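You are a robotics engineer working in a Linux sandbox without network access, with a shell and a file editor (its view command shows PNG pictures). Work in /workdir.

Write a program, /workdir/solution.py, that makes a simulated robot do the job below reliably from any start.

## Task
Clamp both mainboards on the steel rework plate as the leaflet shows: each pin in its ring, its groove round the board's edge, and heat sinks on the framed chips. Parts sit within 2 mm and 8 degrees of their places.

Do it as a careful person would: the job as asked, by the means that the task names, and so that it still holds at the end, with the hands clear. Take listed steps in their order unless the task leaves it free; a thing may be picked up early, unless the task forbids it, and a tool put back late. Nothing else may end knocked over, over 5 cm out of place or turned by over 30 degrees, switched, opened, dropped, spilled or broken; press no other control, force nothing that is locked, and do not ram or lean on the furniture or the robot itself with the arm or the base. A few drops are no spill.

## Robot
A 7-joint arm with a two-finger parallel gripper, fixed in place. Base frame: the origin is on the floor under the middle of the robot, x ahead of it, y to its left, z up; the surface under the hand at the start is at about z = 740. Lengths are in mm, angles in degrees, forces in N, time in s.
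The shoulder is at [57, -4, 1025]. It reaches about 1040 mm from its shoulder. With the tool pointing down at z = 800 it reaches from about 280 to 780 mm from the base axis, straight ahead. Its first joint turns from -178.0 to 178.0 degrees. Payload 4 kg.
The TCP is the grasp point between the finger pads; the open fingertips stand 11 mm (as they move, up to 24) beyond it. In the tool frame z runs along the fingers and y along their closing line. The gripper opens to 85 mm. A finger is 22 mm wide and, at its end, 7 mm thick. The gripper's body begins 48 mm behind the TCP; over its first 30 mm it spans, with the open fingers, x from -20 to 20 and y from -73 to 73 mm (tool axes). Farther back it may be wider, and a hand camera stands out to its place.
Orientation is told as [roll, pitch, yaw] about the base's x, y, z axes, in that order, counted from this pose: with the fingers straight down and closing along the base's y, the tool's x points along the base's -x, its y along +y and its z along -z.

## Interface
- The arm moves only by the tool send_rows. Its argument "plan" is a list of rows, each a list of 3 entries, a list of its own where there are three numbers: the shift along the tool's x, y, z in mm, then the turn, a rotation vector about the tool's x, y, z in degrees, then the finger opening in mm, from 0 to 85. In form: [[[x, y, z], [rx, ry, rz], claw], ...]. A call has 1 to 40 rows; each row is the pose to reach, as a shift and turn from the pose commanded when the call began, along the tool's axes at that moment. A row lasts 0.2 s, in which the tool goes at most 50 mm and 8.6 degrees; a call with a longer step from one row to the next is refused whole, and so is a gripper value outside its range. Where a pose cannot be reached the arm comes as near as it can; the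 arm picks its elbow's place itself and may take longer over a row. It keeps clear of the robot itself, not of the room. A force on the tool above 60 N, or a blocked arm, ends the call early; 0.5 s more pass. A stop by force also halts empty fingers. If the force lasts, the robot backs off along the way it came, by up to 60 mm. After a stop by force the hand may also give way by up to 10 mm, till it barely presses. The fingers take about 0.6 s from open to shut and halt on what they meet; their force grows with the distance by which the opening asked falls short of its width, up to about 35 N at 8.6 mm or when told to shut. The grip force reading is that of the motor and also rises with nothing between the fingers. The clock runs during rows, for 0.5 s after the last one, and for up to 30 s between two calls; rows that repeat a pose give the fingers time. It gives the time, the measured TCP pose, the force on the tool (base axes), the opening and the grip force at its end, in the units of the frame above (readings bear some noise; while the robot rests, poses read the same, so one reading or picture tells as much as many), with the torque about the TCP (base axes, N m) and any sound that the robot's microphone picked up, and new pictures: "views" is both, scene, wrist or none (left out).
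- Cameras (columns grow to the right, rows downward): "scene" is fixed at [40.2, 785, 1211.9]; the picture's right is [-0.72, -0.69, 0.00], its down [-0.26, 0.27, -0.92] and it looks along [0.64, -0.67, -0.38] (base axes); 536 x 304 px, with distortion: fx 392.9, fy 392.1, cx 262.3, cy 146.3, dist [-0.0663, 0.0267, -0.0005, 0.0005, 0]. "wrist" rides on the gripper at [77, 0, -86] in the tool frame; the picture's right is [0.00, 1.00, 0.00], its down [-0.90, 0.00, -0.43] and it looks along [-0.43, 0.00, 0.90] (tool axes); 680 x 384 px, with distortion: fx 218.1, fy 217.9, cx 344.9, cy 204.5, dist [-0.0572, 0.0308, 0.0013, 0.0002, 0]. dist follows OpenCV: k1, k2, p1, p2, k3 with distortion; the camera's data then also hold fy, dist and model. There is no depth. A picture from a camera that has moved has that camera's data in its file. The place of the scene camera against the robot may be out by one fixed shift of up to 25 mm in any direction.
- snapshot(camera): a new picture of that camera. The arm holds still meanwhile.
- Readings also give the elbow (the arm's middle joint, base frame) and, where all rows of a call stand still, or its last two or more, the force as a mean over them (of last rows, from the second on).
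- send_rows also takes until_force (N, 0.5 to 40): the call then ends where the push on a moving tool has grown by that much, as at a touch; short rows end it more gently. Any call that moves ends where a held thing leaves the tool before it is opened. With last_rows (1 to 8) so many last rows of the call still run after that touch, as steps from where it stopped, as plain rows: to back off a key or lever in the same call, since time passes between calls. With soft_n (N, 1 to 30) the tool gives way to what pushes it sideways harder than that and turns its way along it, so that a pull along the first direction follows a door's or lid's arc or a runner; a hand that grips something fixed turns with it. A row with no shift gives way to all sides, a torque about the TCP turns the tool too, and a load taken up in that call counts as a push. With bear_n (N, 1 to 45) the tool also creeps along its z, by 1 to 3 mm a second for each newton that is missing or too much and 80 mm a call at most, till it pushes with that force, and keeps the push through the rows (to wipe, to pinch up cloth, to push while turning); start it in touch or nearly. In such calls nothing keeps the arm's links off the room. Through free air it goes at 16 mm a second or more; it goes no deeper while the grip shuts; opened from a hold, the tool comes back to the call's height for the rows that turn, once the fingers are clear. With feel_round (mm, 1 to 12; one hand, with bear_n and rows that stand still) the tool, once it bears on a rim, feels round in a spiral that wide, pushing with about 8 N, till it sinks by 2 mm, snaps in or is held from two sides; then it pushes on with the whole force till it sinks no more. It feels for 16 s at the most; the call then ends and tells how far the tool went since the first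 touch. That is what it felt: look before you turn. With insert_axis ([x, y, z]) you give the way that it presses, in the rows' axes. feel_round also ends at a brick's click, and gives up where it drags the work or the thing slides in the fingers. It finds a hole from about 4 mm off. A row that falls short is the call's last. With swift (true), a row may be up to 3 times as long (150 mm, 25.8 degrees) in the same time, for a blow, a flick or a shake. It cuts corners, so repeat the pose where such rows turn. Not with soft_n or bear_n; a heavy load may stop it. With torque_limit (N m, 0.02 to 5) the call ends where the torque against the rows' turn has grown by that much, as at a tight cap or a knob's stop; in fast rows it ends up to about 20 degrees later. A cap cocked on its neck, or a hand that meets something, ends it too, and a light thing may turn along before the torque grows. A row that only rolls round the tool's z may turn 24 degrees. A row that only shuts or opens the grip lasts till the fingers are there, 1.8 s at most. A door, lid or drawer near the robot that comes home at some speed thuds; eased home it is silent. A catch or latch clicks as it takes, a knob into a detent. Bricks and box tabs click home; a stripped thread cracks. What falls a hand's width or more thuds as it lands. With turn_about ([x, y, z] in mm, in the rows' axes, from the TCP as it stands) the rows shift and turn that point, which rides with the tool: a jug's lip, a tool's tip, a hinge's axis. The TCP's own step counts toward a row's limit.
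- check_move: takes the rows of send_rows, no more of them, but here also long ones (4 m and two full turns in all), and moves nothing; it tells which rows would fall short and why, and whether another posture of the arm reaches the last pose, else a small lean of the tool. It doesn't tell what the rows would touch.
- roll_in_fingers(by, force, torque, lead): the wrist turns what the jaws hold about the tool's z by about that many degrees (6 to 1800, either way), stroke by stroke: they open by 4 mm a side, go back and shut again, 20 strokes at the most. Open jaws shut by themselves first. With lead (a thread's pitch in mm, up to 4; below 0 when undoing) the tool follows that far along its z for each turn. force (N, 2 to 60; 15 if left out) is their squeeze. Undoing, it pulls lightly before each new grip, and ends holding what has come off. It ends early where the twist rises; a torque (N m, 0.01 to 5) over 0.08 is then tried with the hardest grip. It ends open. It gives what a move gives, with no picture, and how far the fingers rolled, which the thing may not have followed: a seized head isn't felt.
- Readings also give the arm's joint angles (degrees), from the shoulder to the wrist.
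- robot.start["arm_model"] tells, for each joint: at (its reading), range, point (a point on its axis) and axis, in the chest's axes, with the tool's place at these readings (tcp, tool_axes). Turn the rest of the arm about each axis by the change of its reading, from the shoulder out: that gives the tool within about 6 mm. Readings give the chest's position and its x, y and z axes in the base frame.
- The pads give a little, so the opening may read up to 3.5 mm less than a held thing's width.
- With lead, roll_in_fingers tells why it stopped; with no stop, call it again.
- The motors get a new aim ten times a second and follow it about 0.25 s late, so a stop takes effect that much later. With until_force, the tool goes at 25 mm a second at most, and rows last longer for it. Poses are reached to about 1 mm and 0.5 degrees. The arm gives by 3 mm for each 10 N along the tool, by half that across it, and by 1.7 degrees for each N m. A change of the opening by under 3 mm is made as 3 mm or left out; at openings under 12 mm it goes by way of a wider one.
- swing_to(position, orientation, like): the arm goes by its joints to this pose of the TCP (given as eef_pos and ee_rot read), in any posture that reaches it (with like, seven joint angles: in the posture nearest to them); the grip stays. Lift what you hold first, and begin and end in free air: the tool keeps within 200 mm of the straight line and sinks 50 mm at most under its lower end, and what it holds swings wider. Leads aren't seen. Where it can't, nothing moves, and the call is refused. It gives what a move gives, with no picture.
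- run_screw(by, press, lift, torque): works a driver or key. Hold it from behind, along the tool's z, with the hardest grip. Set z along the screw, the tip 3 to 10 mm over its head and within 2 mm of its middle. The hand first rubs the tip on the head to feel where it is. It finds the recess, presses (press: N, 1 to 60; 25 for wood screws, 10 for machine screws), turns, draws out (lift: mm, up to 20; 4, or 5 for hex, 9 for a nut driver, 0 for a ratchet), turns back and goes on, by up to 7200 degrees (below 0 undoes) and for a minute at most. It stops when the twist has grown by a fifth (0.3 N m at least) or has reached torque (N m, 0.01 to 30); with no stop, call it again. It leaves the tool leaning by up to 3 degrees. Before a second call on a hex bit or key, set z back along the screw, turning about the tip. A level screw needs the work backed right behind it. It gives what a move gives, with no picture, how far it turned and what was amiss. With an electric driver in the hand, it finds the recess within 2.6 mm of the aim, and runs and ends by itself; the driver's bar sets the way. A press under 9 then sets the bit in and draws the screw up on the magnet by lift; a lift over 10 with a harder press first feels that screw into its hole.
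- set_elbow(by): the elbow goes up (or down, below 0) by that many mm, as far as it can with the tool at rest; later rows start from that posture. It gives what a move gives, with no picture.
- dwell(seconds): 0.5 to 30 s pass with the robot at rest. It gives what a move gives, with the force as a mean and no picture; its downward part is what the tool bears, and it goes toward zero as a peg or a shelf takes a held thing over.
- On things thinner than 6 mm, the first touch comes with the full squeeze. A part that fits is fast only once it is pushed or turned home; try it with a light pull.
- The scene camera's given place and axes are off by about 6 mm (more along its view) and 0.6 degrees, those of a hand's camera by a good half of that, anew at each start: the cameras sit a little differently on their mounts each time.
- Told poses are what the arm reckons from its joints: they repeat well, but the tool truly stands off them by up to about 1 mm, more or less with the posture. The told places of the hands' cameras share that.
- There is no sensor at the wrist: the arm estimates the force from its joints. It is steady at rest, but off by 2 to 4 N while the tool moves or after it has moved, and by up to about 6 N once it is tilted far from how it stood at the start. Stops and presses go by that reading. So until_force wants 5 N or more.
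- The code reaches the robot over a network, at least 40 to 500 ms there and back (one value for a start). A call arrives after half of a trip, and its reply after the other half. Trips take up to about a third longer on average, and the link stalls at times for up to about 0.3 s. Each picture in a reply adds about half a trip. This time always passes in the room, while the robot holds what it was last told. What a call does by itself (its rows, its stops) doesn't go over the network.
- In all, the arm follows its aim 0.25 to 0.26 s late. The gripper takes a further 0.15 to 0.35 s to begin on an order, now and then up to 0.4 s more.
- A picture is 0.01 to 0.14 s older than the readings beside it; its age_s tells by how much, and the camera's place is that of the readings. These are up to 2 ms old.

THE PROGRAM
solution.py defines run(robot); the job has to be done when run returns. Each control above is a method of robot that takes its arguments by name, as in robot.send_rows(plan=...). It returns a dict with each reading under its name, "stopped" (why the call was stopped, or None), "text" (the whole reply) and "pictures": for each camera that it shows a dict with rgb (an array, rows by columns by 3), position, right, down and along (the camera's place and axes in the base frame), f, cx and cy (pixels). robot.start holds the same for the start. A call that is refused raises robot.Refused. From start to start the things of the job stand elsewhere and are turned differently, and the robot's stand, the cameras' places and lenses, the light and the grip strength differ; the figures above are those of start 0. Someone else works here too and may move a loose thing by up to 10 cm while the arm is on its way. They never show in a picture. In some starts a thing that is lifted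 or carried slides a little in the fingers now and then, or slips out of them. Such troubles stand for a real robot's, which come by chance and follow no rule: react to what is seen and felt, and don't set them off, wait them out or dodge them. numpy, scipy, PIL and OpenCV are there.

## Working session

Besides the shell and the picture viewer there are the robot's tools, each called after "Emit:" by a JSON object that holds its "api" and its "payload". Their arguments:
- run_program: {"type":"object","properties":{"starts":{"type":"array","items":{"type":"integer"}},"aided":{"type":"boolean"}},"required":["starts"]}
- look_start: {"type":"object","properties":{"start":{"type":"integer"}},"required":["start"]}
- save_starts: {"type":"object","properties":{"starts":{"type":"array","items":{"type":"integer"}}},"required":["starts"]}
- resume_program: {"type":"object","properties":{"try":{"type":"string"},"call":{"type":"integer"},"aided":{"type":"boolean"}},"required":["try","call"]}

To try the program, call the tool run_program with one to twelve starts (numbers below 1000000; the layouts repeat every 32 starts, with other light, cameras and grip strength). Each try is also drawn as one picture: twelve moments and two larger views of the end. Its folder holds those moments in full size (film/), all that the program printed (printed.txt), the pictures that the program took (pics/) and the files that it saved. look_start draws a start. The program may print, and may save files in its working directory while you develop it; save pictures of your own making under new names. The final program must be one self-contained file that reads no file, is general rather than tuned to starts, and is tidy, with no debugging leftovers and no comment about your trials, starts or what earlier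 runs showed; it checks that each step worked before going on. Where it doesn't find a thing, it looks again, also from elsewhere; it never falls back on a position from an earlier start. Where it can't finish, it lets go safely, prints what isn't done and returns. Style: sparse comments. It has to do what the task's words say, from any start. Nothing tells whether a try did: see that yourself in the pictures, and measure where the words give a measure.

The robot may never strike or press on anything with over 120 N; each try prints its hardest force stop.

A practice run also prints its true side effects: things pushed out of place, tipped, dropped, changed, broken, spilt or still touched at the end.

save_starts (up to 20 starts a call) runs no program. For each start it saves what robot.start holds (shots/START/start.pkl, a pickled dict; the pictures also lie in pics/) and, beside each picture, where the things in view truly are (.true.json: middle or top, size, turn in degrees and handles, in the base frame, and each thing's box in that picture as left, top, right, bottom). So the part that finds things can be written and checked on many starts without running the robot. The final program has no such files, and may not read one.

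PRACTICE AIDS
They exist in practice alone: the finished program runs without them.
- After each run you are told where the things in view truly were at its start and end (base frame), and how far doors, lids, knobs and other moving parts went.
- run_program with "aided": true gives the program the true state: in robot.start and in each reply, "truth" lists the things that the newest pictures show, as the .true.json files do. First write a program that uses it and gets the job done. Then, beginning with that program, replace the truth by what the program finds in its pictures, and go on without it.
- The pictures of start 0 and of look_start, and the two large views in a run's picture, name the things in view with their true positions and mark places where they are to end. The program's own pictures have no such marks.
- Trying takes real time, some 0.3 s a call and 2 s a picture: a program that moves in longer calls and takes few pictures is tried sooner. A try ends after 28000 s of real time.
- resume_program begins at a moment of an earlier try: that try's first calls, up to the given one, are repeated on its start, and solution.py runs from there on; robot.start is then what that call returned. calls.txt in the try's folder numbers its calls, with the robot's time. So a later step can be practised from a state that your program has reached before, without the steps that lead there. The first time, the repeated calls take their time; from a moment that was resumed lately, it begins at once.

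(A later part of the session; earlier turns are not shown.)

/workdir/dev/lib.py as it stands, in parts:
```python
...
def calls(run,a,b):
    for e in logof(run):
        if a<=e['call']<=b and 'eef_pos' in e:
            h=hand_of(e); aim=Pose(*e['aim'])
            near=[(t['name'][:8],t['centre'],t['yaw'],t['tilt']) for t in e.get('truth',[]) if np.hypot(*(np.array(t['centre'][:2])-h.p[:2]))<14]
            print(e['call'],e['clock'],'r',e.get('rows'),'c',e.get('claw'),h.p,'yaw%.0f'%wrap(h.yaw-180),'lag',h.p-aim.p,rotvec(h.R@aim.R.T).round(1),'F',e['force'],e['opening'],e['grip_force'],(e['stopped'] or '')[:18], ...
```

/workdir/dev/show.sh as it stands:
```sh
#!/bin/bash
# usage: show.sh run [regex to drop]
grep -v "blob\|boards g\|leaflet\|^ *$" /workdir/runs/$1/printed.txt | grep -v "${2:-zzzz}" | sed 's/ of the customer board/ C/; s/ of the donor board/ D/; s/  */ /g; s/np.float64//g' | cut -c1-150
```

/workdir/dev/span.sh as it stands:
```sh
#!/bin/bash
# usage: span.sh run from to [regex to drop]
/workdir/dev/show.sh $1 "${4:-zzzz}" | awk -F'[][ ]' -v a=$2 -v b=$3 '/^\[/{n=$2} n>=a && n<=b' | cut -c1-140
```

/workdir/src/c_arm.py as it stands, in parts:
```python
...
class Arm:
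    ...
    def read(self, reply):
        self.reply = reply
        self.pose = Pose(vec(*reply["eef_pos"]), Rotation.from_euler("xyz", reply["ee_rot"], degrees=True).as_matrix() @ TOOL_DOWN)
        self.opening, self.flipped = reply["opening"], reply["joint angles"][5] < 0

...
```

```bash
cd /workdir && cat src/b_x_site.py src/c_arm.py
```

```text
class Chart:
    """The table top at height z as seen from above, blended from the steepest sights that have at least that slant."""
    CELL = 1.5

    def __init__(self, views, z, slant=0):
        xs, ys = np.arange(215, 960, self.CELL), np.arange(-750, 750, self.CELL)
        self.points = lattice(xs, ys, [z]).reshape(len(xs), len(ys), 3)
        total, weights = 0, 1e-12
        for view in views:
            rgb, seen = view.colours(self.points)
            sight = view.camera.p - self.points
            steep = sight[..., 2] / np.linalg.norm(sight, axis=2)
            weight = (seen * np.where(steep > np.cos(np.radians(slant)), 1e-5, steep ** 12))[..., None]
            total, weights = total + rgb * weight, weights + weight
        self.rgb = (total / weights).astype(np.float32)

    def blobs(self, mask, least, most=np.inf):
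        """Masks of the patches with an area in that range, the largest first."""
        _, labels, stats, _ = cv2.connectedComponentsWithStats(mask)
        areas = stats[1:, cv2.CC_STAT_AREA] * self.CELL ** 2
        return [labels == i + 1 for i in np.argsort(-areas) if least < areas[i] < most]

    def rectangle(self, blob):
        """Pose and size of the rectangle round a patch, with its x along the longer side."""
        middle, size, angle = cv2.minAreaRect(self.points[blob][:, :2].astype(np.float32))
        return Pose(vec(*middle, self.points[0, 0, 2]), rz(angle + 90 * (size[0] < size[1]))), vec(max(size), min(size))


@dataclass
class Box:
    pose: Pose
    half: np.ndarray
    round: bool = False
    bevel: float = 0.0

    def gap(self, points):
        q = abs(self.pose.local(points))
        if self.round:
            q[..., 0], q[..., 1] = np.hypot(q[..., 0], q[..., 1]), 0
        q -= self.half - self.bevel
        return np.linalg.norm(np.maximum(q, 0), axis=-1) + np.minimum(q.max(-1), 0) - self.bevel

    def covers(self, points, grown=0.0):
        return (abs(self.pose.local(points)[..., :2]) < self.half[:2] + grown).all(-1)


class Site:
    """What is known of the work place. Placed things are kept in the plate's frame."""

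    def __init__(self):
        self.level = 752.0  # top of the plate, until it is felt
        self.mat = self.leaflet = self.plate = None
        self.loose, self.placed, self.stands, self.setbacks = [], {}, [], []

    @property
    def table(self):
        return self.level - 12

    @property
    def travel_level(self):
        return self.level + 26

    def things(self):
        return self.loose + [Thing(place.kind, self.plate @ pose, True) for place, pose in self.placed.items()]

    def target(self, place):
        """Where a thing is to go, in the plate's frame. A heat sink goes by its board."""
        if place.kind.family == "sink":
            return self.placed[place.board] @ place.board.pose.inverse() @ place.pose
        return place.pose

    def nearly_placed(self, thing):
        return thing.sure and any(place.kind is thing.kind and np.linalg.norm(self.plate(place.pose.p) - thing.pose.p) < 6 for place in PLACES)

    def failures(self, thing):
        return sum(np.linalg.norm(point - thing.pose.p) < 12 for point in self.setbacks)

    def tops(self):
        """The mat, the plate with its pads and bare pegs, and the boards' stands."""
        tops = [self.mat, Box(self.plate.shifted(-3 * UP), PLATE_SIZE / 2), *self.stands]
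        for board, pegs in PEGS.items():
            pad = self.plate @ board.pose.at_height(0)
            tops.append(Box(pad, vec(14, 24, 4)))
            tops += [Box(pad.nudged([*peg, 0, 0, 0, 0]), vec(3, 3, 7), True) for peg in pegs if board not in self.placed]
        return tops

    def board_heights(self, point):
        """Where a level board's middle may be: on the plate or a pad, or else on a stand, the mat or the table."""
        return self.level + 1.7 + (vec(0, 4) if self.tops()[1].covers(point) else vec(2, -6, -12))

    def floors(self, point):
        """The heights on which a thing near that point may rest."""
        boards = [Box(t.pose.shifted(-UP), t.kind.size / 2) for t in self.things() if t.kind.family == "board"]
        near = vec(*point[:2], self.level) + lattice([-3, 3], [-3, 3], [0])
        heights = [np.where(box.covers(near), box.pose.p[2] + box.half[2], self.table) for box in self.tops() + boards]
        return set(np.max(heights, axis=0))

    def obstacles(self, but=None):
        def bounds(thing):
            if thing.sure:
                return Box(thing.pose, thing.kind.size / 2, thing.kind.round, 3 * thing.kind.round)
            return Box(thing.pose, vec(42, 42, 6) if thing.kind.family == "board" else vec(12, 12, 9), True)

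        return [self.leaflet] + [bounds(x) for x in self.things() if x is not but and (x.sure or self.failures(x) < 3)]

    def marks(self, doubted=()):
        """The lines of the plate and of what is on it, less those that are covered or in doubt."""
        lines = PLATE
        for place in filter(self.placed.get, PLACES):
            pose, kind = self.placed[place], place.kind
            covered = Box(pose, kind.size / 2 + [0, 0, 50], kind.round).gap(lines.points) < (2 if kind.family == "sink" else 3.5)
            lines = Lines.join([lines.only(~covered)] + [kind.top.moved(pose)] * (place not in doubted))
        return lines

    def small_things(self, but=None):
        return [thing for thing in self.things() if thing.sure and thing.kind.family != "board" and thing is not but]

    def find_mat(self, views):
        chart = Chart(views, self.level - 6)
        blobs = chart.blobs(closed(opened(teal(chart.rgb), 1), 3), 8000)
        if not blobs:
            raise Failed("the mat is not in sight")
        pose, size = chart.rectangle(np.any(blobs, axis=0))
        self.mat = Box(Pose(pose.p - 3 * UP, rz(wrap(pose.yaw + 90, 180))), vec(*size[::-1], 6) / 2)

    def find_leaflet(self, views):
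        """The leaflet's foot is a long bright step behind the mat. Where it doesn't show, all behind the mat is kept clear."""
        depth, along = self.mat.half[0] + np.arange(8, 80), np.arange(-450, 450, 3.0)
        best, foot, half = 0, self.mat.pose.nudged([depth[0], 0, -3, 0, 0, 0]), 450
        for angle in np.arange(-4, 4.1, 0.25) if views else ():
            frame = self.mat.pose.turned(rz(angle)).at_height(self.table)
            shots = [view.colours(frame(lattice(depth, along, [0])).reshape(len(depth), -1, 3)) for view in views]
            grey = sum(rgb.min(-1) * seen for rgb, seen in shots) / (sum(seen for _, seen in shots) + 1e-6) + 10
            step = np.log(grey[4:] / grey[:-4])
            totals = np.clip(step, -0.1, 0.25).sum(1)
            bright = np.flatnonzero(median_filter(step[totals.argmax()], 7) > 0.08)
            span = along[max(np.split(bright, np.flatnonzero(np.diff(bright) > 10) + 1), key=len)]
            if totals.max() > best and len(span) > 110:
                best, half = totals.max(), max(np.ptp(span) / 2, 212) + 5
                foot = frame.nudged([depth[totals.argmax() + 2], (span[0] + span[-1]) / 2, 0, 0, 0, 0])
        self.leaflet = Box(foot.turned(spin([0, 30, 0])).nudged([150, 0, 100, 0, 0, 0]), vec(150, half, 215))
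        note("leaflet", self.mat.pose.local(foot.p), foot.yaw, half, "mat", self.mat.pose.p, self.mat.pose.yaw, self.mat.half)  # dev

    def work_area(self, chart):
        return self.mat.covers(chart.points, 220) & (self.leaflet.gap(chart.points * [1, 1, 0] + self.table * UP) > 1)

    def find_plate(self, views):
        chart = Chart(views, self.level)
        rgb = cv2.blur(chart.rgb, (3, 3))
        plain = abs(rgb[..., 0] - rgb[..., 1]) < 0.25 * rgb[..., 1]
        steel = plain & self.mat.covers(chart.points, 60) & self.work_area(chart) & (rgb.max(-1) < 85)
        steel |= ~teal(rgb) & self.mat.covers(chart.points, -8)
        found = []
        for blob in chart.blobs(opened(closed(steel, 2), 30), 18000, 40000):
            pose = chart.rectangle(blob)[0]
            view = max(views, key=lambda v: v.sees(v.project(pose(PLATE.points))).mean() / np.linalg.norm(v.camera.p - pose.p))
            found += [self.marks().search([x], pose.turned(rz(flip)), 14, 1, np.arange(-4, 4.1)) for flip in (0, 180) for x in view.depths()]
        note("plate", np.array([s for x, s in found]))  # dev
        pose, score = max(found, key=lambda x: x[1], default=(None, 0))
        if score < 0.12:
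            raise Failed("the plate is not in sight")
        self.plate = pose

    def sight_plate(self, view):
        """The plate's pose as this view alone has it, before the camera is calibrated; None if too few rings show."""
        def rings_in(view):
            found = [(ring.points.mean(0), *ring.search([view], self.plate, 16, 0.8)) for ring in RINGS]
            return [(point, view.project(pose(point)), score) for point, pose, score in found if score > 0.45]

        found = max(map(rings_in, view.depths()), key=lambda rings: sum(score for _, _, score in rings))
        if len(found) < 5:
            return None
        points, pixels, _ = map(np.array, zip(*found))
        x = least_squares(lambda x: np.r_[np.ravel(view.project(self.plate.nudged(x)(points)) - pixels), 0.1 * x[:3], x[3:]], np.zeros(6), loss="soft_l1").x
        pose, share = Lines.join(RINGS).fit([view], self.plate.nudged(x), [2, 2, 2, 1, 1, 1])
        return pose if share > 0.6 else None

    def calibrate(self, views):
        """Finds how the camera sits on its mount, so that views from all round agree on the plate."""
        mount, plate = views[0].mount, self.plate.at_height(self.level)
        sights = [(view, pose.inverse() @ view.camera) for view in views if (pose := self.sight_plate(view))]
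        if len(sights) < 4:
            raise Failed("too few of the plate's rings are in sight")

        def misses(x):
            poses = [plate.nudged(x[:6] * [1, 1, 0, 1, 1, 1]).inverse() @ view.told.nudged(x[6:]) @ camera.inverse() for view, camera in sights]
            return np.r_[np.ravel([np.r_[pose.p / 0.2, rotvec(pose.R) / 0.06] for pose in poses]), x[2:5] / 0.15, x[6:9] / 5, x[9:] / 0.5]

        x = least_squares(misses, np.r_[np.zeros(6), mount]).x
        mount[:], self.plate = x[6:], plate.nudged(x[:6]).levelled()
        note("calibrate", len(sights), mount, self.plate.p, self.plate.yaw, x[3:5], "rms", np.sqrt((misses(x)[:-9].reshape(-1, 6) ** 2).mean(0)) * np.repeat([0.2, 0.06], 3))  # dev

    def track_plate(self, views, held=(), doubted=()):
        """Follows small moves of the plate; gives its pose as these views have it."""
        views, marks = [view.without(held) for view in views], self.marks(doubted)
        fits = []
        for reach, step, turns in ((4.2, 0.6, (-1, 0, 1)), (16, 0.8, np.arange(-7, 7.1))):
            fits.append(marks.fit(views, marks.search(views, self.plate, reach, step, turns)[0], [2, 2, 0.7, 0.12, 0.12, 1]))
            if fits[0][1] > 0.5:
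                break
        pose, share = fits[-1] if fits[-1][1] > fits[0][1] + 0.15 else fits[0]
        note("   plate moved", self.plate.local(pose.p), rotvec(self.plate.R.T @ pose.R), "share", np.array([x[1] for x in fits]))  # dev
        if share < 0.3:
            raise Failed("the plate is not where it was")
        self.plate = pose.levelled().at_height(self.level)
        return pose

    def find_loose(self, views):
        """Glare whitens what stands straight under the camera, so parts are sought once more in slanting sights."""
        chart = Chart(views, self.level + 3)
        area = self.work_area(chart)
        self.loose = self.find_boards(chart, area)
        self.loose += self.find_parts(chart, area, 14)
        self.loose += self.find_parts(Chart(views, self.level + 3, 22), area, 29)

    def find_boards(self, chart, area):
        """Boards are broad patches of fine grain."""
        green = chart.rgb[..., 1]
        grain = cv2.blur(abs(cv2.GaussianBlur(green, (0, 0), 0.6) - cv2.GaussianBlur(green, (0, 0), 1.5)), (3, 3))
        grain = np.where(area & ~teal(chart.rgb), np.minimum(grain - np.median(grain[teal(chart.rgb)]), 2.5), -1)
        for board in self.placed.keys() & BOARDS:
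            grain[Box(self.plate @ board.pose, board.kind.size / 2).covers(chart.points, 4)] = -1
        grain = cv2.filter2D(grain, -1, disc(14) / disc(14).sum())
        _, g, b = np.moveaxis(cv2.blur(chart.rgb, (21, 21)), -1, 0)
        found = []
        for kind in (board.kind for board in BOARDS if board not in self.placed):
            score = grain * ((g > 1.13 * b) == (kind.colour == "green"))
            blobs = chart.blobs((score > max(0.88 * score.max(), 1)).astype(np.uint8), 0)
            found += [Thing(kind, Pose(chart.points[blob].mean(0), np.eye(3))) for blob in blobs[:2]]
            note("   boards", kind.colour, [(chart.points[x].mean(0), score[x].max().round(2)) for x in chart.blobs((score > 1).astype(np.uint8), 0)])  # dev
        return found

    def find_parts(self, chart, area, apart):
        """Pins and heat sinks are small patches of strong colour, that far apart from the known ones."""
        rgb = cv2.blur(chart.rgb, (3, 3))
        hue, saturation, value = np.moveaxis(cv2.cvtColor(rgb, cv2.COLOR_RGB2HSV), -1, 0)
        pink = (abs(wrap(hue + 8)) < 18) & (saturation < 0.29)
        gaudy = area & (saturation > 0.22) & (saturation * value > 36) & ((hue < 70) | (hue > 207)) & ~pink
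        for thing in self.things():
            if thing.kind.family != "board":
                gaudy &= np.linalg.norm((chart.points - thing.pose.p)[..., :2], axis=-1) > apart
        found = []
        for blob in chart.blobs(opened(gaudy, 2), 50, 900):
            tint, point = np.median(wrap(hue[blob])), chart.points[blob].mean(0)
            if tint < 11:
                kind = PINS["blue" if tint < -80 else "red"]
            elif tint > 39 and np.median(saturation[blob]) > 0.42:
                kind = PINS["yellow"]
            else:
                kind = LARGE if blob.sum() * chart.CELL ** 2 > 215 else SMALL
            found.append(Thing(kind, Pose(vec(*point[:2], max(self.floors(point)) + 8), np.eye(3))))
            note("   blob", kind.colour, kind.size[0], point[:2].round(), round(tint), blob.sum() * 2.25, "%.2f" % np.median(saturation[blob]))  # dev
        return found


@cache
def hand_points(opening):
    """Points on the outside of the hand, in the tool frame."""
    tip, half = tip_length(opening), opening / 2
    finger = np.vstack([
        lattice(np.linspace(-9, 9, 5), [half, half + 3.5, half + 7], [tip]),
        lattice([-11, 11], [half, half + 7], tip - vec(2, 8, 14, 20, 28, 37)),
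        lattice([-7, 0, 7], [half + 12], tip - vec(5, 10, 20, 30)),
        lattice([-14, 0, 14], [half + 8, half + 24], [tip - 38]),
        lattice([-20, 0, 20], [10, 30, 50 + half / 2], [-35, -48, -78])])
    round_ = np.radians(np.arange(0, 360, 30))
    wrist = np.vstack([np.c_[46 * np.cos(round_), 46 * np.sin(round_), np.full(12, z)] for z in (-80, -130, -200, -310)])
    camera = np.vstack([lattice([x], np.linspace(-26, 26, 5), [z]) for x, z in ((58, -92), (79, -82), (100, -73), (110, -100))])
    return np.vstack([finger, finger * [1, -1, 1], wrist, camera])


class Arm:
    """Moves the tool along checked paths and keeps the commanded pose."""

    def __init__(self, robot):
        self.robot = robot
        model = robot.start["arm_model"]
        joints = np.array(model["point"]) + robot.start["chest position"]
        tcp = np.array(model["tcp"]) + robot.start["chest position"]
        self.shoulder = vec(*joints[0, :2], joints[1, 2])
        self.upper, self.fore, self.hand = np.linalg.norm(np.diff([joints[1], joints[3], joints[5], tcp], axis=0), axis=1)
        self.read(robot.start)
        self.aim, self.claw = self.pose, 85.0

    def read(self, reply):
        self.reply = reply
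        self.pose = Pose(vec(*reply["eef_pos"]), Rotation.from_euler("xyz", reply["ee_rot"], degrees=True).as_matrix() @ TOOL_DOWN)
        self.opening, self.flipped = reply["opening"], reply["joint angles"][5] < 0

    def joints(self, pose):
        """Joint angles with the elbow straight up, or None where they lack a margin to their limits."""
        w = pose.p - self.hand * pose.R[:, 2] - self.shoulder
        d = np.linalg.norm(w)
        bend = np.degrees(np.arccos(np.clip((d * d - self.upper ** 2 - self.fore ** 2) / (2 * self.upper * self.fore), -1, 1)))
        if not 19 < bend < 138:
            return None
        lift = np.degrees(np.arccos(w[2] / d) - np.arcsin(self.fore * np.sin(np.radians(bend)) / d))
        M = (rz(heading(w)) @ spin([0, lift + bend, 0])).T @ pose.R
        q = vec(heading(w), lift, 0, bend, -heading(M[:, 2]), angle_between(M[:, 2], UP), wrap(heading(M[2]), 360))
        return q if abs(q[4]) < 130 and 14 < q[5] < 110 and abs(q[6]) < 158 else None

    @staticmethod
    def line(a, b, long_way=False, step=45.0):
        """Poses from a (left out) to b, with lean and yaw changing evenly."""
        leans = [align(-UP, x.R[:, 2]) for x in (a, b)]
        yaws = [heading((lean.T @ x.R @ TOOL_DOWN)[:, 0]) for lean, x in zip(leans, (a, b))]
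        la, lb = map(rotvec, leans)
        turn = wrap(yaws[1] - yaws[0])
        if long_way:
            turn -= np.copysign(360, turn)
        n = int(np.ceil(max(np.linalg.norm(b.p - a.p) / step, (abs(turn) + np.linalg.norm(lb - la)) / 7.8, 1e-6)))
        return [Pose(a.p + t * (b.p - a.p), spin(la + t * (lb - la)) @ rz(yaws[0] + t * turn) @ TOOL_DOWN)
                for t in np.arange(1, n + 1) / n]

    def route(self, a, b, free):
        """A path from a to b that the joints can follow and on which free(pose) holds."""
        def via(x, rise, pull):
            out = x.p[:2] - self.shoulder[:2]
            inner = vec(*(self.shoulder[:2] + out * (1 - pull + pull * 500 / np.linalg.norm(out))), x.p[2] + rise)
            return Pose(inner, x.R)

        def upright(x):
            return Pose(x.p, align(x.R[:, 2], -UP) @ x.R)

        detours = [([a], [b])]
        for rise, pull in ((15, 0.3), (30, 0.6), (40, 1.0)):
            detours.append(([a, via(a, rise, pull)], [via(b, rise, pull), b]))
        va, vb = via(a, 50, 1.0), via(b, 50, 1.0)
        detours.append(([a, va, upright(va)], [upright(vb), vb, b]))
        for (head, tail), long_way in itertools.product(detours, (False, True)):
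            stops = head + tail
            path = [x for i in range(len(stops) - 1) for x in self.line(stops[i], stops[i + 1], long_way and i == len(head) - 1)]
            q = [self.joints(x) for x in path]
            if any(x is None for x in q[1:]):
                continue
            q = [x for x in [self.joints(a)] + q if x is not None]
            if np.abs(np.diff(q, axis=0)).max(initial=0) < 40 and all(free(x) for x in path[:-1]):
                return path
        return None

    def follow(self, path, claw=None, look=False, **options):
        """Runs along the poses; returns False if a force ended the move early."""
        self.claw = self.claw if claw is None else float(np.clip(claw, 0, 85))
        while path:
            start, rows = self.aim, []
            for x in path[:40]:
                rel = start.inverse() @ x
                if np.linalg.norm(rotvec(rel.R)) > 165:
                    break
                rows.append([rel.p.tolist(), rotvec(rel.R).tolist(), self.claw])
            last, part, path = path[len(rows) - 1], path[:len(rows)], path[len(rows):]
            self.read(self.robot.send_rows(plan=rows, views="wrist" if look and not path else "none", **options))
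            if self.reply["stopped"] or np.linalg.norm(self.pose.p - last.p) > 6:
                passed = [x for a, b in zip([start] + part, part) for x in [a] + self.line(a, b, step=0.2)]
                nearest = min(passed, key=lambda x: np.linalg.norm(x.p - self.pose.p))
                on_path = np.linalg.norm(nearest.p - self.pose.p) < 1.5 and turn_between(nearest.R, self.pose.R) < 1
                self.aim = nearest if on_path else self.pose
                return False
            self.aim = last
        if "until_force" not in options:
            lag = self.aim.inverse() @ self.pose
            self.aim = self.aim.nudged(0.25 * np.r_[lag.p, rotvec(lag.R)])
        return True

    def swing(self, goal):
        euler = Rotation.from_matrix(goal.R @ TOOL_DOWN).as_euler("xyz", degrees=True)
        with suppress(self.robot.Refused):
            self.read(self.robot.swing_to(position=goal.p.tolist(), orientation=euler.tolist(), like=self.joints(goal).tolist()))
        self.aim = goal if np.linalg.norm(self.pose.p - goal.p) < 4 else self.pose
```

```bash
cd /workdir && cat src/d_plan.py; cat dev/devhead.py; cat dev/lib.py; cat dev/tr.sh
```

```text
@dataclass(eq=False)
class Grip:
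    """The tool's pose in a thing's frame, and the width between the pads."""
    tool: Pose
    width: int

    @staticmethod
    def of(kind, R, reach, shift, spare=0):
        """The grip whose fingertips pass by reach the point that lies shift from the thing's middle."""
        width = round(np.ptp(kind.hull() @ R[:, 1])) + spare
        return Grip(Pose(shift + (reach - tip_length(width)) * R[:, 2], R), width)


@dataclass
class Plan:
    """From one pose of a thing to another, with the fingers' spare width at both."""
    grip: Grip
    start: Pose
    start_spare: int
    end: Pose
    end_spare: int


# By family: the sides to grip from with their costs, the tool's leans, the fingertips' reaches, and their shifts.
GRIPS = {"board": ({90: 0, 270: 0, 0: 5, 180: 5}, range(-20, 21, 4), (4.6, 3.7), (0, -13, 13, -26, 26)),
         "pin": ({0: 0, 180: 0, 90: 8, 270: 8}, range(-20, 21, 5), (-0.5, -2, -3.5), (0,)),
         "sink": ({0: 0, 180: 0, 90: 25, 270: 25}, (0,), (-0.5, -1.5, -2.3), (0, -3, 3))}
WANTED_GAP = {"board": 0.8, "pin": 0.8, "sink": 1.5}
SYMMETRY = {"board": 360, "pin": 15, "sink": 180}


class Planner:
    """Chooses grips and viewpoints that the arm can reach without touching anything."""

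    def __init__(self, arm, site):
        self.arm, self.site, self.random = arm, site, np.random.default_rng(0)

    def ranked(self, ways, thing):
        """By cost, which comes first in each. After failures with the thing the order is shaken, to try other ways."""
        doubt = 8 * max(self.site.failures(thing) - 1, 0)
        return sorted(ways, key=lambda way: way[0] + doubt * self.random.random())

    def bearing(self, point):
        return heading(point - self.arm.shoulder)

    def hover(self, hand, solid):
        """The hand drawn up between its fingers until the solid (in the tool frame) is at travel level."""
        out = unit(UP - hand.R[2, 1] * hand.R[:, 1])
        return hand.shifted(out * max(self.site.travel_level + 2 - hand(solid)[:, 2].min(), 0) / out[2])

    def free(self, hand, solid):
        points = hand(solid)
        margin = np.clip(-0.08 * solid[:, 2], 0, None)
        return points[:, 2].min() > self.site.travel_level - 3 and (self.site.leaflet.gap(points) - margin).min() > 2

    def reachable(self, hand):
        return all(self.arm.joints(hand.shifted(rise * UP)) is not None for rise in (0, 40))

    def effort(self, hand, before):
        """The wrist's turn from before to hand, and more where it ends near its stop."""
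        a, b = (wrap(x.yaw - self.bearing(x.p)) for x in (hand, before))
        return abs(a - b) + 3 * max(abs(a) - 120, 0)

    def room(self, hand, width, boxes, spares):
        """The most spare width that the fingers may have, and their gaps to the boxes and to the floor."""
        def gap(opening, solids):
            local = hand_points(opening)
            points, margin = hand(local), np.clip(-0.08 * local[:, 2], 0, None)
            return min((x - margin).min() for x in [points[:, 2] - self.site.table] * (solids is tops) + [s.gap(points) for s in solids])

        tops = self.site.tops()
        boxes = [box for box in boxes if box is self.site.leaflet or box.gap(hand.p) < 170]
        shut, floor = gap(width, boxes), gap(width, tops)
        for spare in spares:
            wide, wide_floor = gap(width + spare, boxes), gap(width + spare, tops)
            if wide > min(shut - 0.1, 1.5) and wide_floor > min(floor - 0.1, 1.5):
                break
        return spare, min(shut, wide), min(floor, wide_floor)

    def take(self, thing, pose, grip, boxes, margin):
        """The fingers' spare width for taking the thing with that grip, or None where it can't be done."""
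        hand = pose @ grip.tool
        if not self.reachable(hand):
            return None
        spare, gap, floor = self.room(hand, grip.width, boxes, (12, 8, 5, 3))
        return spare if gap > margin and floor > 0.8 else None

    def direct(self, thing, place):
        """A plan that takes the thing straight to its place, or None."""
        kind, boxes, end = thing.kind, self.site.obstacles(thing), self.site.plate @ self.site.target(place)
        if kind.family == "sink":
            end = end @ place.entry()
        (sides, leans, reaches, shifts), options = GRIPS[kind.family], []
        for side, lean, reach, shift in itertools.product(sides, leans, reaches, shifts):
            grip = Grip.of(kind, rz(side) @ spin([0, lean, 0]) @ TOOL_DOWN, reach, shift * rz(side)[:, 0])
            hand = end @ grip.tool
            if self.reachable(hand):
                spare, gap, floor = self.room(hand, grip.width, boxes, (8, 5, 3, 2))
                outside = np.linalg.norm((hand(CAMERA) - self.site.plate.p)[:2])
                cost = sides[side] + 0.6 * abs(lean) + 2 * (reaches[0] - reach) + 0.5 * abs(shift) + 0.05 * outside
                if floor > 1 and gap > -2:
                    options.append((cost + 15 * max(WANTED_GAP[kind.family] - gap, 0), gap, grip, spare))
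        best_gap = max((x[1] for x in options), default=0)
        starts = [thing.pose.turned(rz(a)) for a in range(0, 360, SYMMETRY[kind.family])]
        ways = [(cost + 0.02 * (self.effort(start @ grip.tool, self.arm.aim) + self.effort(end @ grip.tool, start @ grip.tool)),
                 start, grip, spare) for cost, gap, grip, spare in options if gap > min(best_gap - 0.8, 0.3) for start in starts]
        ways = self.ranked(ways, thing)
        for margin in (1.5, 0.5, min(best_gap - 1, 0)) if self.site.nearly_placed(thing) else (1.5, 0.5):
            for _, start, grip, end_spare in ways:
                if spare := self.take(thing, start, grip, boxes, margin):
                    return Plan(grip, start, spare, end, end_spare)
        return None

    def free_spots(self, thing):
        """Clear spots on the mat in easy reach, the nearest first."""
        site = self.site
        x, y = site.mat.half[:2] - 35
        spots = site.mat.pose(lattice(np.arange(-x, x, 15), np.arange(-y, y, 15), [3]))
        room = np.min([box.gap(spots) for box in site.obstacles(thing) + site.tops()[1:]], axis=0)
        out = np.linalg.norm((spots - self.arm.shoulder)[:, :2], axis=1)
        cost = 12 * np.maximum(60 - room, 0) + 3 * np.maximum(abs(out - 500) - 70, 0) + 0.3 * np.linalg.norm(spots - thing.pose.p, axis=1)
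        return [spots[i] for i in np.argsort(cost)[:30:6] if room[i] > 22]

    def restage(self, thing):
        """A plan that sets a small part on a clear spot, turned as far toward upright as one move allows, or None."""
        kind, boxes, spots = thing.kind, self.site.obstacles(thing), self.free_spots(thing)
        on_end = kind.round and abs(thing.pose.R[2, 2]) > 0.7
        sides = [rz(a) for a in range(0, 360, 30 if on_end else 90)] + [spin([a, 0, 0]) for a in (90, -90)]
        ways = []
        for side, lean in itertools.product(sides, range(-180, 180, 5)):
            R = side @ spin([0, lean, 0]) @ TOOL_DOWN
            slant = angle_between(thing.pose.R @ R[:, 2], -UP)
            if slant > 52:
                continue
            grips = [(3 * abs(shift) - 4 * reach, Grip.of(kind, R, reach, shift * R[:, 0])) for reach in (4, 2.5, 1, -0.5, -2) for shift in (0, -6, 6)]
            for tilt in range(-50, 51, 5):
                attitude = spin([0, tilt, 0]) @ TOOL_DOWN @ R.T
                rest = kind.at_rest(attitude)
                if (fall := turn_between(attitude, rest)) < 27:
                    cost = 2 * angle_between(rest[:, 2], UP) + 1.2 * fall + 0.25 * (slant + abs(tilt))
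                    ways += [(cost + extra, grip, attitude) for extra, grip in grips]
        take = cache(lambda grip, margin: self.take(thing, thing.pose, grip, boxes, margin))
        for margin, (_, grip, attitude) in itertools.product((1.5, 0.2, -1), self.ranked(ways, thing)):
            if take(grip, margin) and (end := self.set_down(kind, grip, attitude, spots, boxes, thing.pose @ grip.tool)):
                return Plan(grip, thing.pose, take(grip, margin), end, 10)
        return None

    def can_right(self, kind, pose):
        """False if the thing would lie on its side with its top where the arm can't lean in from."""
        top = kind.at_rest(pose.R)[:, 2]
        leans = [tool(heading(top) + flip, 45, heading(-top)) for flip in (0, 180)]
        return abs(top[2]) > 0.7 or any(self.reachable(Pose(pose.p - 22 * R[:, 2], R)) for R in leans)

    def set_down(self, kind, grip, attitude, spots, boxes, before):
        """A pose of that attitude on one of the spots in which the hand can let go of the thing, or None."""
        for spot in spots:
            ends = [Pose(spot + kind.depth(attitude) * UP, rz(yaw) @ attitude) for yaw in range(0, 360, 20)]
            ends = [end for end in ends if self.reachable(end @ grip.tool) and self.can_right(kind, end)]
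            for end in sorted(ends, key=lambda x: self.effort(x @ grip.tool, before) + abs(self.arm.joints(x @ grip.tool)[4]))[:5]:
                _, gap, floor = self.room(end @ grip.tool, grip.width, boxes, (10,))
                if floor < 1.2:
                    break
                if gap > 6:
                    return end
        return None

    def slide(self, board):
        """A board on a bare top is too thin to pinch. Gives a loose grip round it, and the poses by which it is pushed
        till one end stands out over an edge; None if it doesn't lie on the mat or the plate."""
        site, kind = self.site, board.kind
        tops, boxes = site.tops(), site.obstacles(board)
        base = tops[int(tops[1].covers(board.pose.p))]
        height = base.pose.p[2] + base.half[2]
        if abs(board.pose.p[2] - kind.depth(board.pose.R) - height) > 1.8:
            return None
        start, ways = board.pose.levelled().at_height(height + 1.7), []
        fixed = [site.leaflet] + [box for box in tops if box.pose.p[2] + box.half[2] > height]
        for side, facing_out in itertools.product((0, 90), range(0, 360, 90)):
            cage = Grip.of(kind, rz(side) @ TOOL_DOWN, 1.7, 0, spare=3)
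            outline = np.vstack([kind.top.points[kind.top.layer == TAN][::2], cage.tool(hand_points(cage.width))[:15]])
            outline = np.vstack([outline, outline[-15:] * [-1, -1, 1]])
            if min(box.gap(start(outline[-30:])).min() for box in fixed + boxes) < 0.5:
                continue
            edge = base.pose.turned(rz(facing_out)).at_height(start.p[2])
            depth, half = abs(base.half @ rz(facing_out))[:2]
            for along in np.arange(45 - half, half - 45, 12):
                end = edge([depth - 7, along, 0])
                ahead = start.yaw + wrap(heading(end - start.p) + 90 + side - start.yaw, 180)
                square = wrap(edge.yaw + 90 - ahead, 180)
                path = level_path(start, Pose(start.p, rz(ahead)), Pose(end, rz(ahead)), Pose(end, rz(ahead + square)))
                swept = np.vstack([pose.at_height(height + 3)(outline) for pose in path[::2]])
                brushes = sum(weight * np.maximum(4 - box.gap(swept), 0).sum() for weight, group in ((3, fixed), (1, boxes)) for box in group)
                ways.append((0.1 * (len(path) + abs(square)) + brushes, cage, path, edge.R[:, 0] @ path[-1].R))
        for (_, cage, path, out), flip in itertools.product(self.ranked(ways, board), (0, 180)):
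            cage = Grip(cage.tool.turned(rz(flip)), cage.width)
            hands = [pose @ cage.tool for pose in [start] + path]
            joints = [self.arm.joints(hand) for hand in hands]
            grips = (Grip.of(kind, rz(side) @ TOOL_DOWN, 4.6, 26 * out) for side in (90, 270))
            if (all(q is not None for q in joints) and abs(np.diff(joints, axis=0)).max() < 40
                    and all(self.room(hand, cage.width, [site.leaflet], (0,))[1] > 1 for hand in hands[::4])
                    and any(self.take(board, path[-1], grip, boxes, 3) for grip in grips)):
                return cage, [start] + path
        return None

    def viewpoints(self, point, slant, earlier, solid):
        """Poses from which the camera sees the point closely, at about that slant and unlike the earlier views, the best first."""
        bearing, found = self.bearing(point), []
        seen = [unit(point - view.camera.p) for view in earlier]
        angles = [(8, 0), (38, 0)] + [(ahead, side) for ahead in (2, 18) for side in (-46, -33, 33, 46)]
        yaws = [self.arm.aim.yaw - 180] + [bearing + a for a in range(45, 316, 30)]
        for yaw, tilt in itertools.product(yaws, (0, 10, 20, 30)):
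            R = tool(yaw, tilt, bearing)
            height = self.site.travel_level + 2 - ((solid - CAMERA) @ R[2]).min() - point[2]
            for ahead, side in angles:
                sight = unit(R @ [-np.tan(np.radians(ahead)), np.tan(np.radians(side)), 1])
                if sight[2] < -0.5:
                    hand = Pose(point + sight * height / sight[2] - R @ CAMERA, R)
                    novelty = min([angle_between(sight, x) for x in seen] + [62])
                    travel = 0.08 * self.effort(hand, self.arm.aim) + 0.02 * np.linalg.norm(hand.p - self.arm.aim.p)
                    found.append((travel + 0.4 * tilt + 0.1 * ahead + 1.2 * abs(angle_between(sight, -UP) - slant) - novelty, hand))
        return [hand for _, hand in sorted(found, key=lambda x: x[0])]


import pickle, time
np.set_printoptions(precision=2, suppress=True, linewidth=200)
STATE = {"call": 0, "clock": 0.0}


def note(*a):
    print("[%d %.0f]" % (STATE["call"], STATE["clock"]), *a)


class Logged:
    def __init__(self, robot):
        self.r, self.start, self.Refused, self.log, self.job = robot, robot.start, robot.Refused, [], None

    def __getattr__(self, name):
        def call(**k):
            STATE["call"] += 1
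            d = getattr(self.r, name)(**k)
            STATE["clock"] = d.get("clock", 0)
            e = {a: b for a, b in d.items() if a != "pictures"}
            e.update(call=STATE["call"], name=name, opts={a: b for a, b in k.items() if a != "plan"}, pic=bool(d.get("pictures")))
            if self.job:
                h, s = self.job.hand, self.job.site
                aim = self.job.arm.aim
                if "plan" in k:
                    aim = aim.nudged(np.r_[k["plan"][-1][0], k["plan"][-1][1]])
                    e["claw"], e["rows"] = k["plan"][-1][2], len(k["plan"])
                e.update(aim=(aim.p, aim.R), mount=h.mount.copy(), level=s.level, plate=s.plate and (s.plate.p, s.plate.R),
                         held=h.held and (h.held.kind.colour, h.held.kind.size[0], h.held.offset.p, h.held.offset.R),
                         placed={PLACES.index(x): (p.p, p.R) for x, p in s.placed.items()})
            self.log.append(e)
            if d.get("stopped") and ("until_force" not in k or "force on the tool" not in d["stopped"]):
                note("STOP", d["stopped"])
            if d.get("sound"):
                note("SOUND", d["sound"])
            return d
        return call

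    def save(self, last=False):
        pickle.dump(self.log, open("log.pkl", "wb"))
        if last:
            note("END")
            print(" " * 3000)
import glob,pickle,time,sys,json
for _f in sorted(glob.glob('/workdir/src/*.py')): exec(compile(open(_f).read(),_f,'exec'))
def note(*a):
    if VERB: print(*a)
VERB=True
np.set_printoptions(precision=2,suppress=True,linewidth=200)
def hand_of(d): return Pose(vec(*d["eef_pos"]), Rotation.from_euler("xyz", d["ee_rot"], degrees=True).as_matrix() @ TOOL_DOWN)
def load(run,mount=None):
    L=pickle.load(open(f'/workdir/runs/{run}/log.pkl','rb')); mount=np.zeros(6) if mount is None else mount
    return [(t,View(d['pictures']['wrist'],hand_of(d),d['opening'],mount),d) for t,d in L if 'wrist' in d.get('pictures',{}) and 'eef_pos' in d]
def mont(ims,cols,out='/tmp/a.png'):
    ims=[np.clip(i,0,255).astype(np.uint8) for i in ims]; ims=[np.dstack([i]*3) if i.ndim==2 else i for i in ims]
    h=max(i.shape[0] for i in ims); w=max(i.shape[1] for i in ims)
    ims=[cv2.copyMakeBorder(np.ascontiguousarray(i),0,h-i.shape[0],0,w-i.shape[1],0) for i in ims]
    while len(ims)%cols: ims.append(ims[0]*0)
    cv2.imwrite(out,np.vstack([np.hstack(ims[i:i+cols]) for i in range(0,len(ims),cols)])[...,::-1])
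def crop(v,P,half=30,sc=4,pts=(),txt=''):
    u=np.round(v.project(np.array(P,float))).astype(int); u=np.clip(u,0,[679,383])
    im=cv2.copyMakeBorder(v.rgb,half,half,half,half,0)[u[1]:u[1]+2*half,u[0]:u[0]+2*half]
    im=cv2.resize(im,None,fx=sc,fy=sc,interpolation=cv2.INTER_CUBIC)
    for k,Q in enumerate(pts):
        for q in (v.project(Q) if Q.shape[-1]==3 else Q).reshape(-1,2):
            cv2.circle(im,tuple(np.round(((q-u+half+.5)*sc-.5)*16).astype(int)),14,[(255,0,255),(0,255,0),(255,255,0)][k%3],-1,16,4)
    cv2.putText(im,txt,(2,12),0,.42,(255,255,0),1,16)
    return im
from PIL import Image
def logof(run):
    L=pickle.load(open(f'/workdir/runs/{run}/log.pkl','rb'))
    F=sorted(glob.glob(f'/workdir/runs/{run}/pics/*_wrist.png'),key=lambda f:int(f.split('/')[-1].split('_')[0]))
    P=[e for e in L if e['pic']]
    for e,f in zip(P[::-1],F[::-1]): e['file']=f[:-4]
    return L
def viewof(run,e,mount=None):
    f=e['file']
    j=json.load(open(f+'.json')); j['rgb']=np.array(Image.open(f+'.png').convert('RGB'))
    return View(j,hand_of(e),e['opening'],e['mount'].copy() if mount is None else mount)
def calls(run,a,b):
    for e in logof(run):
        if a<=e['call']<=b and 'eef_pos' in e:
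            h=hand_of(e); aim=Pose(*e['aim'])
            near=[(t['name'][:8],t['centre'],t['yaw'],t['tilt']) for t in e.get('truth',[]) if np.hypot(*(np.array(t['centre'][:2])-h.p[:2]))<14]
            print(e['call'],e['clock'],'r',e.get('rows'),'c',e.get('claw'),h.p,'yaw%.0f'%wrap(h.yaw-180),'lag',h.p-aim.p,rotvec(h.R@aim.R.T).round(1),'F',e['force'],e['opening'],e['grip_force'],(e['stopped'] or '')[:18],near if e['pic'] else '')
#!/bin/bash
# troubles of runs
for r in "$@"; do for d in /workdir/runs/$r*; do n=$(basename $d); echo "## $n"; /workdir/dev/show.sh $n | grep "Looking\|STOP\|AMISS\|TROUBLE\|Stopped\|Both\|restage\|UNWIND\|SOUND\|slide\|Error\|withdraw" | cut -c1-${W:-90} | head -${N:-14}; done; done
```

```bash
cd /workdir && python3 - <<'E'
exec(open('dev/lib.py').read())
calls('036_start36',226,246)
E
dev/span.sh 036_start36 226 258 | cut -c1-150 | head -60
```

```text
226 550.0 r 6 c 10.0 [614.3  -7.  789.8] yaw-179 lag [-0.12  0.01 -0.48] [-0.1 -0.   0.2] F [2.5, 0.0, 1.0] 14.7 21.9  
227 552.4 r 14 c 10.0 [614.8  -6.9 785.7] yaw-179 lag [0.38 0.11 5.42] [-0.1 -0.1  0.2] F [1.3, 1.1, -1.0] 14.7 20.9 stopped in row 7:  
228 553.9 r 3 c 10.0 [614.8  -7.  784.3] yaw-179 lag [0.38 0.01 0.8 ] [-0.  -0.   0.2] F [1.1, 1.8, 1.7] 14.7 21.9  []
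229 556.2 r 5 c 10.0 [614.7  -7.  784.3] yaw-179 lag [0.28 0.01 4.02] [-0.  -0.   0.2] F [1.9, 2.2, -0.5] 14.7 22.0 stopped in row 5:  
230 557.7 r 3 c 10.0 [614.9  -7.  784.3] yaw-179 lag [0.48 0.01 2.2 ] [ 0.  -0.1  0.2] F [2.0, 2.3, 1.4] 14.7 21.8  []
231 559.1 r 1 c 10.0 [614.4  -7.  784.7] yaw-179 lag [-0.02  0.01  0.3 ] [-0.1 -0.   0.2] F [1.7, 0.9, -1.8] 14.7 22.1  
232 561.6 r 8 c 10.0 [607.6  -7.4 785. ] yaw-179 lag [ 0.06 -0.06  0.6 ] [-0.1 -0.1  0. ] F [3.4, -1.7, -2.1] 14.7 21.5  []
233 563.0 r 1 c 10.0 [607.8  -7.7 786.1] yaw-179 lag [ 0.2 -0.3  1.1] [-0.1 -0.1  0. ] F [3.2, 0.7, -2.6] 14.7 21.2  
234 564.7 r 2 c 23.0 [607.9  -7.7 786. ] yaw-179 lag [ 0.3 -0.3  1. ] [-0.1 -0.1  0. ] F [3.1, 0.6, -2.4] 22.8 0.1  
235 566.4 r 4 c 23.0 [607.8  -7.8 804.3] yaw-179 lag [ 0.13 -0.33  0.68] [-0.1 -0.1  0. ] F [2.5, -0.1, -2.4] 22.8 0.0  
236 568.6 r 4 c 85.0 [533.8 -56.  808.2] yaw-179 lag [-0.2   0.35  0.63] [-0.1 -0.  -0. ] F [2.3, 1.6, -0.6] 85.0 0.0  []
237 570.8 r 5 c 85.0 [531.2  73.8 808. ] yaw-179 lag [-0.69  0.13  0.43] [-0.2  0.1  0.1] F [2.4, 0.1, 0.0] 85.0 0.1  []
238 573.1 r 5 c 85.0 [551.  -20.9 807.9] yaw-179 lag [-0.31  0.27  0.33] [-0.1  0.1 -0.1] F [3.0, -0.7, -1.9] 85.0 0.0  []
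239 575.1 r 4 c 85.0 [549.8  38.4 807.9] yaw-179 lag [-0.01 -0.28  0.33] [-0.1 -0.   0. ] F [2.0, 0.4, 0.5] 85.0 0.1  []
240 577.9 r 4 c 27.0 [611.9  -7.9 803.9] yaw-179 lag [ 0.15 -0.29 -0.02] [ 0.3 -0.1  0.1] F [2.7, -0.9, 0.5] 26.9 0.2  []
241 580.1 r 6 c 27.0 [612.   -7.7 785.6] yaw-179 lag [ 0.25 -0.09 -0.32] [ 0.4 -0.1  0.1] F [3.1, 0.6, 0.5] 26.9 0.0  
242 582.0 r 2 c 10.0 [611.9  -7.3 786.1] yaw-179 lag [0.15 0.31 0.18] [-0.1 -0.  -0.1] F [1.8, 0.9, -1.1] 14.7 21.0  
243 583.9 r 5 c 10.0 [612.4  -7.5 814.6] yaw-179 lag [0.61 0.02 0.5 ] [-0.2 -0.1 -0.2] F [3.3, 0.9, -4.1] 14.7 20.4  
244 585.4 r 3 c 10.0 [614.3  -7.6 814. ] yaw-179 lag [-0.27 -0.56 -0.09] [-0.2 -0.  -0.1] F [1.7, 0.0, -2.3] 14.7 20.9  []
245 590.7 r 7 c 10.0 [618.4 -18.6 791.1] yaw180 lag [ 0.12  0.14 -0.91] [-0.1  0.  -0.2] F [2.1, -0.5, -0.6] 14.7 20.1  
246 594.1 r 14 c 10.0 [618.3 -18.6 786.7] yaw180 lag [0.02 0.14 4.69] [-0.1  0.  -0.2] F [3.0, -1.0, -1.0] 14.7 20.4 stopped in row 13: 
[228 554] feel 1.42 0.02 [1.1, 1.8, 1.7]
[230 558] feel 0.02 0.02 [2.0, 2.3, 1.4]
[230 558] plate moved [ 0.34 0.4 -0.14] [-0.05 -0.05 0.16] share [0.86]
[230 558] held share 1.00
[230 558] gauge in hand [-0.05 -0.01 0.02] error [ 7.91 0.22 -0. ] [ 0. -0.1 0.01]
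[232 562] plate moved [-0.16 -0.24 -0. ] [-0.1 -0.02 0.04] share [0.8]
[232 562] held share 1.00
[232 562] gauge in hand [-0.48 0.15 0.63] error [ 0.31 -0.44 0. ] [-0.1 -0.1 -0.04]
[236 569] plate moved [ 0.01 -0.01 -0.27] [-0.05 0. -0.07] share [0.86]
[237 571] plate moved [0.1 0.36 0.15] [ 0.06 -0.12 0.09] share [0.9]
[237 571] audit donor board [ 0.15 -0.29 -0.05] [-0.18 -0.05 -0.21] share 0.96
[237 571] audit blue pin D [ 0.82 0.11 -0.12] [-0. -0. -0.] share 1.00
[237 571] audit blue pin D [ 0.39 -0.44 0.1 ] [ 0. -0. -0.] share 1.00
[237 571] audit red pin D [ 5.31 -0.44 -0.01] [-0. -0. 0.] share 0.98
[238 573] plate moved [ 0.17 -0.46 -0.24] [-0.01 0.01 -0.11] share [0.82]
[239 575] plate moved [-0.36 0.17 -0.09] [-0.04 0.03 0.05] share [0.95]
[239 575] audit donor board [ 0.2 -0.28 -0.04] [-0.23 -0.09 -0.2 ] share 0.89
[239 575] audit blue pin D [ 0.88 0.14 -0.07] [-0. -0. 0.] share 1.00
[239 575] audit blue pin D [ 0.33 -0.47 0.12] [ 0. -0. -0.] share 1.00
[239 575] audit red pin D [ 5.33 -0.52 0.01] [-0. -0. 0.] share 0.99
[239 575] AMISS red pin D
[239 575] == red pin D red 15.0 [611.75 -7.61 759.58] True
[239 575] plan [-0. 0. 26.35] yaw 1 12 8
[242 582] gripped 14.7 21.0 [ 0.16 -0.31 -0.18]
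[244 585] plate moved [11.05 5.03 -0.05] [-0.08 -0.03 -1.05] share [0.09 0.76]
[244 585] held share 0.96
[244 585] gauge in hand [0.4 0.13 0. ] error [ 4. 11.04 27.99] [-0.2 -0. 0.95]
[247 596] feel 0.69 0.59 [2.3, -0.9, 2.2]
[247 596] plate moved [-0.16 -0.49 -0.23] [-0.03 -0.04 -0.15] share [0.67]
[247 596] held share 1.00
[247 596] gauge in hand [-0.19 0.19 0.71] error [ 8.69 -0.13 -0. ] [-0.1 0. -0. ]
[249 600] plate moved [ 0.07 0.23 -0.08] [-0.08 -0.04 0.15] share [0.65]
[249 600] held share 1.00
[249 600] gauge in hand [-0.5 -0.15 0.18] error [ 2.07 0.04 -0. ] [-0.1 -0.4 -0.16]
[250 602] plate moved [-0.21 -0.04 -0.12] [-0.11 -0.02 0.09] share [0.66]
[250 602] held share 1.00
[250 602] gauge in hand [ 0.04 -0.22 -0.11] error [ 1.95 0.15 -0. ] [-0.2 -0.2 -0.25]
[251 605] plate moved [-0.12 -0.18 -0.14] [-0.08 -0.01 -0.16] share [0.67]
[251 605] held share 1.00
[251 605] gauge in hand [-0.11 -0.03 0.1 ] error [ 2.09 0.27 -0. ] [-0.2 -0.2 -0.09]
[252 608] plate moved [-0.06 -0.17 -0.26] [-0.06 -0.02 0.03] share [0.68]
[252 608] held share 1.00
[252 608] gauge in hand [-0.04 0.03 0.1 ] error [ 2.09 -0.04 -0. ] [-0.2 -0.2 -0.12]
[255 613] plate moved [ 0.16 0.02 -0.38] [-0.11 0.01 0.08] share [0.9]
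[256 615] plate moved [0.57 0.43 0.18] [-0.03 -0.11 -0.04] share [0.92]
[256 615] audit donor board [-1.46 -2.03 1.71] [ 3.7 -0.8 4.51] share 0.93
[256 615] audit blue pin D [ 7.39 0.75 -0.09] [-0. 0. -0.] share 1.00
[256 615] audit blue pin D [4.9 0.13 0. ] [0. 0. 0.] share 1.00
[256 615] audit red pin D [ 2.37 0.34 -0.14] [0. 0. 0.] share 1.00
[257 617] plate moved [-0.41 -0.27 -0.14] [-0.06 -0.02 -0.02] share [0.81]
[258 619] plate moved [ 0.13 0.07 -0.08] [-0.15 0.01 0.04] share [0.91]
[258 619] audit donor board [-1.41 -2.02 1.75] [ 3.81 -0.81 4.52] share 0.90
[258 619] audit blue pin D [ 7.44 0.76 -0.03] [0. 0. 0.] share 0.99
[258 619] audit blue pin D [ 4.91 0.14 -0.01] [0. 0. 0.] share 1.00
[258 619] audit red pin D [ 2.38 0.31 -0.1 ] [0. 0. 0.] share 0.98
[258 619] AMISS donor board
[258 619] AMISS blue pin D
[258 619] AMISS blue pin D
[258 619] AMISS red pin D
[258 619] == blue pin D blue 15.0 [578.13 -47.27 759.54] True
```

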